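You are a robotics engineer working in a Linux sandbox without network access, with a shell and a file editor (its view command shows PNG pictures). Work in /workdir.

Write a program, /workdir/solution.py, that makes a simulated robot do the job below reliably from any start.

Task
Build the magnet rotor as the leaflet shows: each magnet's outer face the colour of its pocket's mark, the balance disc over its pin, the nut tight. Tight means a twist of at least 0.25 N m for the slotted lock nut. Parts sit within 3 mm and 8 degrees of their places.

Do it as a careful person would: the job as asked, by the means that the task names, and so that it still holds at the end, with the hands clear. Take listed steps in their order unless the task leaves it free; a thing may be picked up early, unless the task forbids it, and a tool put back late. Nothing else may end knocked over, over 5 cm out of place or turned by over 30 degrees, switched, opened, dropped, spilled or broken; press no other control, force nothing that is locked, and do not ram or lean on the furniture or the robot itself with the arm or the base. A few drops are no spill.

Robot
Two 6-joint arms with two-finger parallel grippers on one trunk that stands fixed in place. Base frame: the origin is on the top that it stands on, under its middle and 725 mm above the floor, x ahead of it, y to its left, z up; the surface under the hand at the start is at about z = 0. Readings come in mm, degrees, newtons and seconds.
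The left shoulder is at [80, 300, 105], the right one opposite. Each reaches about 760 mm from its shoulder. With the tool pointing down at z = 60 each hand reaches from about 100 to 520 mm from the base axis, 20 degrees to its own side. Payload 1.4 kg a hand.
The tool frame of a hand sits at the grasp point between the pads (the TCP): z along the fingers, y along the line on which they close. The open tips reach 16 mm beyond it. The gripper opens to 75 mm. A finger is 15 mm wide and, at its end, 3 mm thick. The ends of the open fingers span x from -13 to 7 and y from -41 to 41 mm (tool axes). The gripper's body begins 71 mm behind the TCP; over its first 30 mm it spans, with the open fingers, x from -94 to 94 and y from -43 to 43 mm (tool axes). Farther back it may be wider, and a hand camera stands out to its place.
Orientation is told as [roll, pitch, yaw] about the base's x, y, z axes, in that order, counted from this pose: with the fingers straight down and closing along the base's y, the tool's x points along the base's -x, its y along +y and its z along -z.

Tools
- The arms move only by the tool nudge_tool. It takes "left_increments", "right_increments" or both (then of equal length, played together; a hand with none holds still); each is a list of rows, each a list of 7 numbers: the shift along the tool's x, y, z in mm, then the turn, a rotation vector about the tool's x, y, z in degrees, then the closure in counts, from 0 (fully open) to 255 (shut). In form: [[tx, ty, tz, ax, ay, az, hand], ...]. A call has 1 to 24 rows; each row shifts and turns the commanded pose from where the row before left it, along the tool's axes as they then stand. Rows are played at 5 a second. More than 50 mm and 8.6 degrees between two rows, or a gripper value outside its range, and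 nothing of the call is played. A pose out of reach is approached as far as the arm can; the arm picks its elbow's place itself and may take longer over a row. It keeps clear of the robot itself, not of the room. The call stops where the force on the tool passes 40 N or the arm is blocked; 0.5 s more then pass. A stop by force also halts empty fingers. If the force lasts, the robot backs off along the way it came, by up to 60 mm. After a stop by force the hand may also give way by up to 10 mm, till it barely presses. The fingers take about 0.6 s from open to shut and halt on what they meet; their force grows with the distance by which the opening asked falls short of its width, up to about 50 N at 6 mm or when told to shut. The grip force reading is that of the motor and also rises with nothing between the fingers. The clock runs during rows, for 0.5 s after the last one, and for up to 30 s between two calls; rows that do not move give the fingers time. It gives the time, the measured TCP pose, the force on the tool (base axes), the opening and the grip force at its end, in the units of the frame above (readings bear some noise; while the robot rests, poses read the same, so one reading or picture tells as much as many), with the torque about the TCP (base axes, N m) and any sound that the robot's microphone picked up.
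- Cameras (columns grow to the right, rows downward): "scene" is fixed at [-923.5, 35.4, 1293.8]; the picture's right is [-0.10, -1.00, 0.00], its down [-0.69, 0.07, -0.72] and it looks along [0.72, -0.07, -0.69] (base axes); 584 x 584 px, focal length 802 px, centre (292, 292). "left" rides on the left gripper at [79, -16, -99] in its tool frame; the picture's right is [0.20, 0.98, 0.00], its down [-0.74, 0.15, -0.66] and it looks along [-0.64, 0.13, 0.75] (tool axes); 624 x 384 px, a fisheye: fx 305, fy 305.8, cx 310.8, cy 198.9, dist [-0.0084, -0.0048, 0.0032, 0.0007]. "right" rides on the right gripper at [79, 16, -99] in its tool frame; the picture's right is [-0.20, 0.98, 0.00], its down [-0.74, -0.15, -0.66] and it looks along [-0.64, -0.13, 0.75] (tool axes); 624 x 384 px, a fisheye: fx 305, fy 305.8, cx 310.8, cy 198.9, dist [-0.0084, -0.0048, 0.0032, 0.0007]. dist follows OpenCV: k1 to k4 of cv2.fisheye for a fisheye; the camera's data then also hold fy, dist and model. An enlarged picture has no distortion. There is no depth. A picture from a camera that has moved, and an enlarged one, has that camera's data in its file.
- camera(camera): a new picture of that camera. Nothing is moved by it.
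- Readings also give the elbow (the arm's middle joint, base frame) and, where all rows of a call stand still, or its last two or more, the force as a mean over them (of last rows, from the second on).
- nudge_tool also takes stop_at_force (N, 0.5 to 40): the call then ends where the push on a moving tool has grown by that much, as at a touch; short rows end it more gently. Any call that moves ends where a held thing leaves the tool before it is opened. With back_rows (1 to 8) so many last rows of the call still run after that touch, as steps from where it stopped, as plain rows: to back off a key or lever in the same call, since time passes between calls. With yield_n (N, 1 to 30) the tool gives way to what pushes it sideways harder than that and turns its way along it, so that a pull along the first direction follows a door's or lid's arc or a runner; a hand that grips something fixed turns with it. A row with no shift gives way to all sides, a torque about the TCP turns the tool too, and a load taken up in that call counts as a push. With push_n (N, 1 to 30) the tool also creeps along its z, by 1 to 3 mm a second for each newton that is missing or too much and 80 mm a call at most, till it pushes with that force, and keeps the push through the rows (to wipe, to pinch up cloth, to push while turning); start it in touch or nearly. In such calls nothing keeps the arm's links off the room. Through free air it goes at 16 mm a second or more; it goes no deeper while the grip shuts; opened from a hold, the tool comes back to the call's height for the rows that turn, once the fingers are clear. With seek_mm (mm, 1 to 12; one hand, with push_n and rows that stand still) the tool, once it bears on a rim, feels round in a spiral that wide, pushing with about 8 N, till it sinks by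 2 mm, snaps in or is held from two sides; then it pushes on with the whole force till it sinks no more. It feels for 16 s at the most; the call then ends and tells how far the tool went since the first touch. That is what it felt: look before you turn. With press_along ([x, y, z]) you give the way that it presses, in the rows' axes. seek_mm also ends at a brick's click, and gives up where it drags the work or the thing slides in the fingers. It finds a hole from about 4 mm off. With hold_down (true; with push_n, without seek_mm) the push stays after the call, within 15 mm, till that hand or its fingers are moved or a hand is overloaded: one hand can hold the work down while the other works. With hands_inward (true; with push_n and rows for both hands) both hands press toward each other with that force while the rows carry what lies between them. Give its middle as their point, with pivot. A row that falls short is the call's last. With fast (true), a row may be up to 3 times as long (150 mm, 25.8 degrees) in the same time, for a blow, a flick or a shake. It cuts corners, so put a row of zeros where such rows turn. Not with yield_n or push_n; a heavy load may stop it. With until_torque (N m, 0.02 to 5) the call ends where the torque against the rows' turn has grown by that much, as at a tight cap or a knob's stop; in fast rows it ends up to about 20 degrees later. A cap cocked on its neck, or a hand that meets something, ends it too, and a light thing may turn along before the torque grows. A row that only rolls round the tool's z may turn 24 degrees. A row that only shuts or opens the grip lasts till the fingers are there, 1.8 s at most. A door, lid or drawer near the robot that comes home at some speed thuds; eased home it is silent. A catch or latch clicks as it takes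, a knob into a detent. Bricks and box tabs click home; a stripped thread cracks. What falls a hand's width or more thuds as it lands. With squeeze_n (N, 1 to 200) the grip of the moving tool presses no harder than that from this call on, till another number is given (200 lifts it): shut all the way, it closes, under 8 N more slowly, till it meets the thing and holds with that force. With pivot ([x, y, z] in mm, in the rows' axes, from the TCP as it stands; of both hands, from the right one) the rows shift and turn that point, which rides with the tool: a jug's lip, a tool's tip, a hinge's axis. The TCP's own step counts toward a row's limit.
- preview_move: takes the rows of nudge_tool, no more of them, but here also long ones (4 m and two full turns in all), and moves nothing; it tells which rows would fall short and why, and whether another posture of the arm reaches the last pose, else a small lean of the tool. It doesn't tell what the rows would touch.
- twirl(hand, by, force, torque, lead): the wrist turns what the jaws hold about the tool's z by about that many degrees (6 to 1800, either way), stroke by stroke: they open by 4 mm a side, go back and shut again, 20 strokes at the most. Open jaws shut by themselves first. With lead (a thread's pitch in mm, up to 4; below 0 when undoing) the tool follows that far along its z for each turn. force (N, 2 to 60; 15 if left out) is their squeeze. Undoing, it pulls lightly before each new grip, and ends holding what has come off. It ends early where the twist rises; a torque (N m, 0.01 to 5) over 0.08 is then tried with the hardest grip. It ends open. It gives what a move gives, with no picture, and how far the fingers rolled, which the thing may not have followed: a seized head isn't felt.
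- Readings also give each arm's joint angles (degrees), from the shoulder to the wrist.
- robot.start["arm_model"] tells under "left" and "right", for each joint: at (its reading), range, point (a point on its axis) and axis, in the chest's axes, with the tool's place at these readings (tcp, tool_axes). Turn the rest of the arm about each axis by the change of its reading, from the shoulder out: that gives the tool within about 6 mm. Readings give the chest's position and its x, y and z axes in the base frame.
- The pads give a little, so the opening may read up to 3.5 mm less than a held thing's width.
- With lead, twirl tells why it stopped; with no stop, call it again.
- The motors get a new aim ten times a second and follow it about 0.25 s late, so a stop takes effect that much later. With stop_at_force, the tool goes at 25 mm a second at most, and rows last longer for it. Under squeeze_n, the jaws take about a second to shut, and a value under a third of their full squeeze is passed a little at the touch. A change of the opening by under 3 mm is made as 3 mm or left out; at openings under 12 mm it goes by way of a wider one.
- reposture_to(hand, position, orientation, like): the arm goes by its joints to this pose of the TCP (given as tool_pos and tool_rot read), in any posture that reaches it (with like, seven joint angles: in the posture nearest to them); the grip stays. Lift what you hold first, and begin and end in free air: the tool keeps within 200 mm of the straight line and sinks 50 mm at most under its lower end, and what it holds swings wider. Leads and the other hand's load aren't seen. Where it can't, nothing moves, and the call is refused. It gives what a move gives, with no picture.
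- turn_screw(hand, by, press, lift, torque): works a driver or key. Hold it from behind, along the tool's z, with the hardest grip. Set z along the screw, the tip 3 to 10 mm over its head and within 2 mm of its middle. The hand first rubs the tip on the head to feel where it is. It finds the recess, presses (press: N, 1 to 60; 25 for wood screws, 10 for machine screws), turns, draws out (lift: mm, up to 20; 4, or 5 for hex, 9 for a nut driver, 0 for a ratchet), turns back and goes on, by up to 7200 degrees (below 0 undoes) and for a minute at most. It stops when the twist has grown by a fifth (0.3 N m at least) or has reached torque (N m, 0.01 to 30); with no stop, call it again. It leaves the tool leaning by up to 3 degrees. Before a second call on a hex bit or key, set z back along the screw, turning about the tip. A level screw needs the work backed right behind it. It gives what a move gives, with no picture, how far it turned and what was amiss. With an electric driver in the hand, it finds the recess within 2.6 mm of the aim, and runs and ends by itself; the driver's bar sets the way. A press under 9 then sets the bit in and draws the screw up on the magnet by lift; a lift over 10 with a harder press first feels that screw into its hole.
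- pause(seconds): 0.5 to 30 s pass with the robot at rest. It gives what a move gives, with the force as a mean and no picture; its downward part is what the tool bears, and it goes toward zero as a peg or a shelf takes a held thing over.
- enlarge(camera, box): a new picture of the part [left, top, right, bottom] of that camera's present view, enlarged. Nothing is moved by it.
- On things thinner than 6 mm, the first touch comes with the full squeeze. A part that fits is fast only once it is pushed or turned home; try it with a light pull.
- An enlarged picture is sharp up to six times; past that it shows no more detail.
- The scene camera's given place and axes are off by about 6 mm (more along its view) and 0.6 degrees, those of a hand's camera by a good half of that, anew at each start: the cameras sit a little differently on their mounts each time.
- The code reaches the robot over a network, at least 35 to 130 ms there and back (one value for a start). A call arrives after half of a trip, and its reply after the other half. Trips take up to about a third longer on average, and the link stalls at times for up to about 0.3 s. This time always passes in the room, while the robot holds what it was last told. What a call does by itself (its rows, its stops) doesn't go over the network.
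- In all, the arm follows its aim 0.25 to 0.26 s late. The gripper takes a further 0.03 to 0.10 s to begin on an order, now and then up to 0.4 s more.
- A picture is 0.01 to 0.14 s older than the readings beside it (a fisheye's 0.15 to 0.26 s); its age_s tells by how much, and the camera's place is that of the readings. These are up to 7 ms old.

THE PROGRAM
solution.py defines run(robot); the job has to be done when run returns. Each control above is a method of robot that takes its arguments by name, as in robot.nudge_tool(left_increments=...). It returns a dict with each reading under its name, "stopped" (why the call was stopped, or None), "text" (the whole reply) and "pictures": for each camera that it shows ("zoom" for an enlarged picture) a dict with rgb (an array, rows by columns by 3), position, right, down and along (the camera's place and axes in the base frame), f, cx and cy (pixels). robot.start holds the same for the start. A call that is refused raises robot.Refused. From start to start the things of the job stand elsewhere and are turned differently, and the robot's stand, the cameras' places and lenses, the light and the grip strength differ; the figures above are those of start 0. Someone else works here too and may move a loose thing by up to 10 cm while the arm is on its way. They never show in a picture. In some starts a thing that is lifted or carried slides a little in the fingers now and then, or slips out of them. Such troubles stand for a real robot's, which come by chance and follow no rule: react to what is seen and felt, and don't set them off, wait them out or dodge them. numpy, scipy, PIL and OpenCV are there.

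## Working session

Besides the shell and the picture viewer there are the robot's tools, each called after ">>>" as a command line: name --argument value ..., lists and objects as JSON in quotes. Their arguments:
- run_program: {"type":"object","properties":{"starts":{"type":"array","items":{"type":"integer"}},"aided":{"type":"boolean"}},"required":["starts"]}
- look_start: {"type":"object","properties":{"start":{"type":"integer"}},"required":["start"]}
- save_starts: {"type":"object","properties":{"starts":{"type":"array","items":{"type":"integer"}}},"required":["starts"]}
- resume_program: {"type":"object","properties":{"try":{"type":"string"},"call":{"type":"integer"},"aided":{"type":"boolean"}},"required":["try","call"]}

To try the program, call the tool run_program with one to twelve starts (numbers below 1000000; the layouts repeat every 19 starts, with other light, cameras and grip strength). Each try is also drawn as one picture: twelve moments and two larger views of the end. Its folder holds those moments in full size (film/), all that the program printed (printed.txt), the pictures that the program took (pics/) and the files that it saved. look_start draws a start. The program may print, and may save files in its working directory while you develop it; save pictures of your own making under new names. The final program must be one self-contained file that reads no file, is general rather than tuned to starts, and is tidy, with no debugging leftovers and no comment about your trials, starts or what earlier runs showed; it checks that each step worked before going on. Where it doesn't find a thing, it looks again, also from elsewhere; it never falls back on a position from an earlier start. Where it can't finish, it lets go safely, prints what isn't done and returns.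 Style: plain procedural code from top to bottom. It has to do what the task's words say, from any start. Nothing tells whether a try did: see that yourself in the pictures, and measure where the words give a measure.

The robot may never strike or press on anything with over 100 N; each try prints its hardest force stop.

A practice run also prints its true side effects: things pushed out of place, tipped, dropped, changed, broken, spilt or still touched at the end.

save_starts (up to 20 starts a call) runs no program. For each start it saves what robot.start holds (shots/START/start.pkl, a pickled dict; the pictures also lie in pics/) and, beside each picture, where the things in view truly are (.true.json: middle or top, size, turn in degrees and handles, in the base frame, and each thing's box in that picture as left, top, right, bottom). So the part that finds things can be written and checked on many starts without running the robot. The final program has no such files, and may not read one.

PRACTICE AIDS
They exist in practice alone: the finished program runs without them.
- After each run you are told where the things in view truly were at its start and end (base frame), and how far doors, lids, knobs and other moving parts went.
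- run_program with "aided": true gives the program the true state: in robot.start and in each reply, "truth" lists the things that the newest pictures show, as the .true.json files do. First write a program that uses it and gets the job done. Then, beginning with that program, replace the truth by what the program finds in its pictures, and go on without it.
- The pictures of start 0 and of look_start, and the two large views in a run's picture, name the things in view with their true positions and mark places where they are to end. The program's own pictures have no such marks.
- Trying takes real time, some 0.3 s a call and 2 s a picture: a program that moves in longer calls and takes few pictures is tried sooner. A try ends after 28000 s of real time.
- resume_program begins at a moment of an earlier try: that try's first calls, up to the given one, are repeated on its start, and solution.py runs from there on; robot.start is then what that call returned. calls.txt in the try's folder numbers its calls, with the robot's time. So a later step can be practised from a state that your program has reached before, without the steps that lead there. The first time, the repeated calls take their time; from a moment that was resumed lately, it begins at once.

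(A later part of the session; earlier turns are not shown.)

```bash
cd /workdir && ls && wc -l parts/*.py && cat parts/p1_geom.py
```

```text
build.py
bundle.py
chk.py
dev.py
e1.py
e2.py
e3.py
e4.py
e5.py
e6.py
e7.py
ebase.py
ed.py
exp.py
explib.py
kin0.py
lg.sh
lst.py
lst2.py
meas.py
mont.py
off.py
parts
parts_v1
pics
reach.py
runs
shots
solution.py
start0
t1.py
t10.py
t11.py
t12.py
t13.py
t14.py
t15.py
t16.py
t17.py
t18.py
t19.py
t2.py
t20.py
t21.py
t22.py
t23.py
t24.py
t25.py
t26.py
t27.py
t28.py
t29.py
t3.py
t4.py
t5.py
t6.py
t7.py
t8.py
t9.py
tmp
vis0.py
  204 parts/p1_geom.py
  240 parts/p2_motion.py
  160 parts/p3_models.py
  396 parts/p4_vision.py
  288 parts/p5_search.py
  353 parts/p6_handling.py
  239 parts/p7_job.py
 1880 total
"""Builds the magnet rotor: red-marked pockets, blue-marked pockets, balance disc, lock nut.

Lengths are in mm and angles in degrees. A pose is a 4 x 4 matrix in the base frame.
The arms' readings are only roughly true, so every part is measured with the hand's own
camera, by fitting its edges, right before it is gripped or set down.
"""
import itertools

import cv2
import numpy as np
from numpy.linalg import inv, norm
from scipy.optimize import least_squares, linear_sum_assignment
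from scipy.spatial import ConvexHull
from scipy.spatial.transform import Rotation

# The robot.
DOWN = np.diag([-1.0, 1.0, -1.0])            # tool axes with the fingers straight down
SHOULDER = np.array([20.0, 0.0, 105.0])      # from the foot of an arm
UPPER_ARM = np.array([0.0, 0.0, 264.0])
FOREARM = np.array([245.0, 0.0, 60.0])
WRIST_DROP = np.array([0.0, 0.0, -74.0])
WRIST = np.array([-44.0, 0.0, -166.3])       # where the last two axes meet, in the tool frame
LOW = np.array([-140.0, -86.0, 16.0, -87.0, -85.0, -116.0])
HIGH = np.array([140.0, 116.0, 172.0, 87.0, 85.0, 116.0])
FRICTION = np.array([0.2, 0.5, 0.65, 0.5, 0.65, 0.35])   # degrees by which a joint trails its command
TUCKED = np.array([0.0, -35.0, 100.0, 82.0, 0.0, 0.0])
PARKED = np.array([0.0, -25.0, 75.0, 84.0, 0.0, 0.0])    # the hand is above everything
OPEN = 75.0
HOVER = 45.0
TIP_CORNERS = np.array([[6.5, 0.0, 16.0], [-5.0, 0.0, 16.0]])
FINGER = [(5, 1.5, 14, 2), (-3.5, 1.5, 14, 2), (4, 2.3, 5, 3.5), (-10, 2.3, 5, 3.5), (2.5, 3.5, -7, 5),
          (-19, 3.5, -7, 5), (0, 7, -22, 8), (-15, 7, -22, 8), (-29, 7, -22, 8), (-4, 12, -40, 13),
          (-24, 12, -40, 13), (-46, 10, -40, 13), (-6, 15, -58, 18), (-35, 15, -58, 18), (-62, 10, -55, 16),
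          (-85, 10, -55, 16)]                # spheres: x, distance outside the pad, z, radius
PALM = [[-22, -24, -82, 24], [-22, 24, -82, 24], [-74, -24, -82, 24], [-74, 24, -82, 24], [-44, 0, -120, 42]]
LINK_RADIUS = 48.0
POLE = [(58, 55), (45, 120), (32, 900)]      # radius and top of the trunk's foot, clamp and tube
FOOT = [(55, -50, 250), (92, 65, 150)]       # radius, bottom and top of the room kept round an arm's foot and shoulder

# The parts. Each has its frame in the middle of its underside, the core in that of its top face.
CORE_TOP = 99.0
SHAFT_TOP = 52.0                             # above the core's top, as are the next three
NUT_CATCH = 24.0                             # where the thread takes hold of the nut
PIN_TOP = 10.0
HUB_TOP = 18.0
POCKET_RADIUS = 44.0
PIN_RADIUS = 29.0
MAGNET = np.array([8.0, 26.0, 45.0])         # the red face looks along +x
HOLDER_TOP = 19.0
SLOT_FLOOR = 4.5
PLATE_TOP = 5.0
NUT_HEIGHT = 13.0
PITCH = 1.5
FIRM_TWIST = 0.35                            # N m: the 0.25 asked for, and what the joints' friction may add
RELEASE_DEPTH = 22.0                         # from this deep in its pocket a magnet slides home


class Record:
    """A plain bundle of named values."""

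    def __init__(self, **values):
        vars(self).update(values)


class Trouble(Exception):
    """An attempt that has failed."""


# ---------------------------------------------------------------- geometry

def turn(axis, degrees):
    """Rotation matrices about x, y or z (axis 0, 1 or 2)."""
    angle = np.radians(degrees)
    i, j = (axis + 1) % 3, (axis + 2) % 3
    R = np.zeros(np.shape(angle) + (3, 3))
    R[..., axis, axis] = 1
    R[..., i, i] = R[..., j, j] = np.cos(angle)
    R[..., j, i] = np.sin(angle)
    R[..., i, j] = -np.sin(angle)
    return R


def frame(position=(0, 0, 0), R=np.eye(3)):
    T = np.zeros(np.shape(R)[:-2] + (4, 4))
    T[..., :3, :3], T[..., :3, 3], T[..., 3, 3] = R, position, 1
    return T


def flat(position, yaw=0.0):
    return frame(position, turn(2, yaw))


def carry(T, points):
    return np.asarray(points) @ T[:3, :3].T + T[:3, 3]


def shifted(T, by):
    return frame(T[..., :3, 3] + by, T[..., :3, :3])


def raised(T, height):
    return shifted(T, [0, 0, height])


def spun(T, point, yaw):
    """T turned about the upright through one of its points."""
    pivot = carry(T, point)
    return flat(pivot, yaw) @ frame(-pivot) @ T


def step_pose(step):
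    """The pose for a shift and a rotation vector, six numbers in all."""
    return frame(step[:3], Rotation.from_rotvec(step[3:], degrees=True).as_matrix())


def step_between(A, B):
    """The shift and the rotation vector that lead from A to B, in A's axes."""
    D = inv(A) @ B
    return np.r_[D[:3, 3], Rotation.from_matrix(D[:3, :3]).as_rotvec(degrees=True)]


def blend(A, B, share):
    return A @ step_pose(share * step_between(A, B))


def heading(vector):
    return np.degrees(np.arctan2(vector[1], vector[0]))


def wrap(degrees):
    return (degrees + 180) % 360 - 180


def angle_between(a, b):
    return np.degrees(np.arccos(np.clip(a @ b / norm(a) / norm(b), -1, 1)))


def apart(a, b):
    """Distance on the bench between two points or poses."""
    a, b = (p[:2, 3] if np.ndim(p) == 2 else np.asarray(p)[:2] for p in (a, b))
    return norm(a - b)


def ring(radius, z, count, start=0.0):
    angle = np.radians(start + np.arange(count) * 360 / count)
    return np.column_stack([radius * np.cos(angle), radius * np.sin(angle), np.full(count, float(z))])


def leaning(yaw, lean):
    """Tool axes with the fingers pointing down and, by the lean, towards the yaw."""
    return turn(2, yaw) @ turn(1, -lean) @ DOWN


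# ---------------------------------------------------------------- kinematics

def links(arm, q):
    """Elbow, end of the forearm and tool pose for one set of joint angles or for many."""
    q = np.moveaxis(np.asarray(q, float), -1, 0)
    swing = turn(2, q[0])
    pitch = swing @ turn(1, q[1] + q[2] + q[3] - 180)
    elbow = arm.foot + swing @ SHOULDER + swing @ turn(1, q[1]) @ UPPER_ARM
    forearm_end = elbow + swing @ turn(1, q[1] + q[2] - 90) @ FOREARM
    R = pitch @ turn(0, q[4]) @ turn(2, q[5]) @ DOWN
    return elbow, forearm_end, frame(forearm_end + pitch @ WRIST_DROP - R @ WRIST, R)


def joints(arm, T):
    """Joint angles for one tool pose or for many; out of reach the elbow comes out straight."""
    wrist = T[..., :3, 3] + T[..., :3, :3] @ WRIST - arm.foot
    swing = np.arctan2(wrist[..., 1], wrist[..., 0])
    M = turn(2, -np.degrees(swing)) @ T[..., :3, :3] @ DOWN
    pitch = np.arctan2(M[..., 0, 2], M[..., 2, 2])
    out = np.hypot(wrist[..., 0], wrist[..., 1]) - SHOULDER[0] - WRIST_DROP[2] * np.sin(pitch)
    up = wrist[..., 2] - SHOULDER[2] - WRIST_DROP[2] * np.cos(pitch)
    a, b, span = norm(UPPER_ARM), norm(FOREARM), np.hypot(out, up)
    shoulder = np.arctan2(out, up) - np.arccos(np.clip((span**2 + a**2 - b**2) / (2 * span * a), -1, 1))
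    elbow = np.arccos(np.clip((span**2 - a**2 - b**2) / (2 * a * b), -1, 1)) + np.arctan2(FOREARM[2], FOREARM[0])
    return np.degrees(np.stack([swing, shoulder, elbow, pitch + np.pi - shoulder - elbow,
                                -np.arcsin(np.clip(M[..., 1, 2], -1, 1)),
                                np.arctan2(M[..., 1, 0], M[..., 1, 1])], -1))


def true_pose(arm, q, errors=None):
    """Where the tool truly is at these readings of the joints."""
    errors = arm.errors if errors is None else errors
    return links(arm, q + errors[:6])[2] @ frame(errors[6:])


def joints_for(arm, T):
    """The readings of the joints at which the tool truly is at T."""
    return joints(arm, T @ frame(-arm.errors[6:])) - arm.errors[:6]


def tool(arm):
    return true_pose(arm, joints(arm, arm.reading))


def slack(arm, poses):
    """Degrees left to the nearest joint limit; below zero where a pose is out of reach."""
    T = np.asarray(poses) @ frame(-arm.errors[6:])
    q = joints(arm, T)
    read = q - arm.errors[:6]
    bend = (np.minimum(q, read)[..., 2] - 24) / 3
    return np.minimum(np.minimum(read - LOW, HIGH - read).min(-1), bend)
```

```bash
cd /workdir && cat parts/p2_motion.py
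```

```text
# ---------------------------------------------------------------- clearance

def hand_spheres(arm, opening):
    """Spheres that fill the hand, as x, y, z and radius in the tool frame."""
    fingers = [[x, side * (opening / 2 + out), z, radius] for x, out, z, radius in FINGER for side in (-1, 1)]
    camera = [[79, arm.mount[1, 3], -99, 18], [45, 0.7 * arm.mount[1, 3], -105, 12], [15, 0, -110, 14]]
    return np.array(fingers + camera + PALM, float)


def link_spheres(arm, q):
    """Centres of spheres of LINK_RADIUS along the links, and the tool poses."""
    elbow, forearm_end, T = links(arm, q)
    shoulder = arm.foot + turn(2, q[..., 0]) @ SHOULDER
    wrist = T[..., :3, 3] + T[..., :3, :3] @ WRIST
    outward = (turn(2, q[..., 0]) @ turn(1, q[..., 1:4].sum(-1) - 180))[..., 0]
    centres = [shoulder + s * (elbow - shoulder) for s in (0.4, 0.7, 1.0)]
    centres += [elbow + s * (forearm_end - elbow) for s in (0.25, 0.5, 0.75, 1.0)]
    return np.stack(centres + [wrist, wrist + 60 * outward], -2), T


def blocks_of(thing):
    """Upright rounded boxes round a thing: x, y, yaw, half sizes, corner radius, bottom, top."""
    T = thing.pose
    if T[2, 2] < 0.98:
        top = carry(T, thing.kind.hull)[:, 2].max()
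        return [[*carry(T, thing.kind.middle)[:2], 0, 0, 0, thing.kind.radius, -50, top]]
    return [[*carry(T, [x, y, 0])[:2], heading(T[:3, 0]), half_x, half_y, radius, -50, T[2, 3] + top]
            for x, y, half_x, half_y, radius, top in thing.kind.blocks]


def obstacles(cell, arm, spare):
    """Blocks round all that an arm may hit; the other arm is parked whenever this one moves."""
    other = cell.arms[arm is cell.arms[0]]
    centres, T = link_spheres(other, PARKED)
    spheres = [(centre, LINK_RADIUS) for centre in centres]
    spheres += [(centre, 70) for centre in carry(T, [[-20, 0, -30], [-50, 0, -90], [50, 0, -99]])]
    rows = [[x, y, 0, 0, 0, radius, z - radius, z + radius] for (x, y, z), radius in spheres]
    rows += [[0, 0, 0, 0, 0, radius, -50, top] for radius, top in POLE]
    rows += [[*other.foot[:2], 0, 0, 0, *FOOT[0]]]
    for thing in cell.things:
        if thing is not spare and thing is not arm.load:
            rows += blocks_of(thing)
    return rows


def gaps(points, blocks):
    """Distance from each point to the nearest block or to the bench."""
    x, y, z = np.moveaxis(np.asarray(points, np.float32), -1, 0)
    least = z.copy()
    for bx, by, yaw, half_x, half_y, radius, bottom, top in np.array(blocks, np.float32):
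        cos, sin = np.cos(np.radians(yaw)), np.sin(np.radians(yaw))
        u, v = abs((x - bx) * cos + (y - by) * sin) - half_x, abs((y - by) * cos - (x - bx) * sin) - half_y
        side = np.hypot(u.clip(0), v.clip(0)) + np.maximum(u, v).clip(max=0) - radius
        level = np.maximum(z - top, bottom - z)
        least = np.minimum(least, np.hypot(side.clip(0), level.clip(0)) + np.maximum(side, level).clip(max=0))
    return least


def clearance(cell, arm, q, opening, spare=None, fine=False):
    """The smallest gap round the arm at each set of true joint angles.

    Fine work brings the fingertips close to things on purpose, so there their gaps count for more.
    """
    blocks = obstacles(cell, arm, spare)
    centres, T = link_spheres(arm, q)
    spheres = hand_spheres(arm, opening)
    if arm.load is not None and not fine:
        points = carry(arm.hold, arm.load.kind.hull)
        spheres = np.vstack([spheres, np.column_stack([points, np.zeros(len(points))])])
    points = np.einsum("nij,sj->nsi", T[:, :3, :3], spheres[:, :3]) + T[:, None, :3, 3]
    feet = [[*each.foot[:2], 0, 0, 0, *size] for each in cell.arms for size in FOOT]
    hand = gaps(points, blocks + feet) - spheres[:, 3]
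    if fine:
        hand *= np.clip(25 / spheres[:, 3], 1, 10)
    return np.minimum(hand.min(1), gaps(centres, blocks).min(1) - LINK_RADIUS)


def comfort(cell, arm, poses, opening, rise=0.0, spare=None):
    """How easily the arm works at each tool pose and above it; below zero where it cannot."""
    score = np.minimum(4 * np.minimum(slack(arm, poses), slack(arm, raised(poses, rise))) - 8, 25)
    for height in {0.0, rise}:
        fit = score > 0
        if fit.any():
            q = joints(arm, raised(poses[fit], height))
            score[fit] = np.minimum(score[fit], clearance(cell, arm, q, opening, spare, fine=True))
    return score


def within_reach(cell, arm, T):
    q = joints(arm, T[None])
    return slack(arm, T) > 0 and clearance(cell, arm, q, arm.width, fine=True)[0] > -2


# ---------------------------------------------------------------- moving

def listen(cell, reply):
    for arm in cell.arms:
        roll, pitch, yaw = reply[arm.name + "_tool_rot"]
        arm.reading = frame(reply[arm.name + "_tool_pos"], turn(2, yaw) @ turn(1, pitch) @ turn(0, roll) @ DOWN)
        arm.width = reply[arm.name + "_width"]
        arm.moment = np.array(reply[arm.name + "_moment"])


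def play(cell, arm, path, rest=0, **options):
    """Command these sets of joint readings, one a row. Tells whether the arm got through them."""
    poses = list(links(arm, np.reshape(path, (-1, 6)))[2])
    poses += [poses[-1] if poses else arm.command] * rest
    closure = int(round(255 * (1 - arm.opening / OPEN)))
    for first in range(0, len(poses), 24):
        batch = [arm.command] + poses[first:first + 24]
        rows = [[*step_between(A, B).tolist(), closure] for A, B in zip(batch, batch[1:])]
        reply = cell.robot.nudge_tool(**{arm.name + "_increments": rows}, **options)
        listen(cell, reply)
        cut_short = bool(reply["stopped"]) or "out of reach" in reply["text"]
        arm.command = arm.reading if cut_short else batch[-1]
        if arm.load is not None and arm.width < arm.grasp.width - 5:
            lose_load(cell, arm)
        if cut_short:
            return False
    return True


def lose_load(cell, arm):
    thing, arm.load, arm.sag = arm.load, None, arm.bare_sag
    mislay(cell, thing, tool(arm) @ arm.hold)
    raise Trouble(f"the {thing.kind.name} slipped out of the fingers")


def mislay(cell, thing, T):
    """Put a thing, last known to be near T, on the list of those to look for."""
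    cell.things = [other for other in cell.things if thing not in (other, other.holder)]
    thing.pose, thing.holder, thing.sighting = T, None, None
    cell.missing.append(thing)


def paced(arm, corners, millimetres, degrees):
    """Joint angles along the straight lines between these, spaced by the tool's travel."""
    path = []
    for a, b in zip(corners, corners[1:]):
        T = links(arm, np.linspace(a, b, 13))[2]
        steps = np.array([step_between(A, B) for A, B in zip(T, T[1:])])
        count = 12 * max(norm(steps[:, :3], axis=1).max() / millimetres, norm(steps[:, 3:], axis=1).max() / degrees)
        path += list(np.linspace(a, b, int(np.ceil(count)) + 1)[1:])
    return np.reshape(path, (-1, 6))


def swing(cell, arm, corners, millimetres=35.0, degrees=8.0, rest=1, **options):
    """Move by the joints through these readings."""
    aims, last = [joints(arm, arm.command)], joints(arm, arm.reading)
    for q in corners:
        lag = np.where(abs(q - last) > 0.15, FRICTION * np.sign(q - last), arm.lag)
        if (lag != arm.lag).any():
            aims.append(last + arm.sag + lag + 0.1 * (q - last))
        aims.append(q + arm.sag + lag)
        last, arm.lag = q, lag
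    return play(cell, arm, paced(arm, aims, millimetres, degrees), rest, **options)


def glide(cell, arm, T, millimetres=10.0, rest=0, **options):
    """Move straight to a true tool pose."""
    start = tool(arm)
    shares = np.linspace(0, 1, 2 + int(norm(T[:3, 3] - start[:3, 3]) / 25))[1:]
    return swing(cell, arm, [joints_for(arm, blend(start, T, s)) for s in shares], millimetres, 5.0, rest, **options)


def float_to(cell, arm, T, millimetres=10.0):
    """Glide through free air, learn from the miss how the arm sags, and make up for it."""
    goal = joints_for(arm, T)
    for _ in range(3):
        moving = abs(goal - joints(arm, arm.reading)) > 0.6
        glide(cell, arm, T, millimetres, rest=1)
        short = goal - joints(arm, arm.reading)
        say('float', step_between(T, tool(arm)), short * 10, moving * 1)
        if apart(T, tool(arm)) < 2.5 and abs(T[2, 3] - tool(arm)[2, 3]) < 2.5:
            return
        arm.sag += 0.8 * short.clip(-2.5, 2.5) * moving


def settle(cell, arm, T, tolerance, point=(0, 0, 0), tries=6):
    """Work against the joints' friction until a point of the tool frame lies where it would at T."""
    goal = joints_for(arm, T)
    for _ in range(tries):
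        miss = (carry(T, point) - carry(tool(arm), point)) * [1, 1, 0.7]
        if norm(miss) < tolerance and norm(step_between(tool(arm), T)[3:]) < 1.5:
            return True
        short = goal - joints(arm, arm.reading)
        pull = np.sign(short) * (joints(arm, arm.command) - joints(arm, arm.reading) - arm.sag)
        pull = np.where(abs(short) > 0.1, np.clip(pull, 0.6 * FRICTION, 3 * FRICTION), pull)
        arm.lag = np.sign(short) * pull
        play(cell, arm, [goal + arm.sag + arm.lag], rest=1)
    return False


def route(cell, arm, goal):
    """Joint readings through which the arm gets to the goal: as low a way as stays well clear."""
    start = joints(arm, arm.reading)
    wanted = min(25.0, clearance(cell, arm, np.array([start, goal]) + arm.errors[:6], arm.opening).min() - 1)
    ways = []
    for first, second in sorted(itertools.product((0, 0.08, 0.2, 0.4, 0.7, 1), repeat=2), key=sum):
        corners = [q + share * np.r_[0, (PARKED - q)[1:5], 0] for q, share in ((start, first), (goal, second))] + [goal]
        path = np.vstack([np.linspace(a, b, 2 + int(abs(b - a).max())) for a, b in zip([start] + corners, corners)])
        gap = clearance(cell, arm, path + arm.errors[:6], arm.opening)
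        if gap.min() >= wanted and (gap < 25).sum() <= 8:
            return corners
        ways.append((gap.min() < min(wanted, 5), (25 - gap).clip(0).sum(), corners))
    blocked, _, corners = min(ways, key=lambda way: way[:2])
    if blocked:
        raise Trouble(f"the {arm.name} arm finds no clear way")
    return corners


def travel(cell, arm, goal, opening=None):
    """Go through free air to these joint readings, and learn by how much the arm sags there."""
    if goal is not PARKED:
        park(cell, cell.arms[arm is cell.arms[0]])
    arm.opening = arm.opening if opening is None else opening
    for _ in range(2):
        through = swing(cell, arm, route(cell, arm, goal), 35.0 if arm.load is None else 28.0, rest=2)
        trail = joints(arm, arm.command) - joints(arm, arm.reading) - arm.sag
        say('travel', arm.name, goal, trail / FRICTION, arm.sag * 10)
        if not through or abs(trail).max() > 8:
            arm.command = arm.reading
            raise Trouble(f"the {arm.name} arm was stopped on its way")
        arm.lag = np.where(abs(trail) > 0.5 * FRICTION, FRICTION * np.sign(trail), arm.lag)
        excess = trail - trail.clip(-1.3 * FRICTION, 1.3 * FRICTION)
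        arm.sag += excess
        if abs(excess).max() < 1:
            return


def set_opening(cell, arm, opening, **options):
    arm.opening = min(opening, OPEN)
    play(cell, arm, [], rest=3, **options)


def park(cell, arm):
    if abs(joints(arm, arm.reading) - PARKED).max() > 5:
        travel(cell, arm, PARKED)
```

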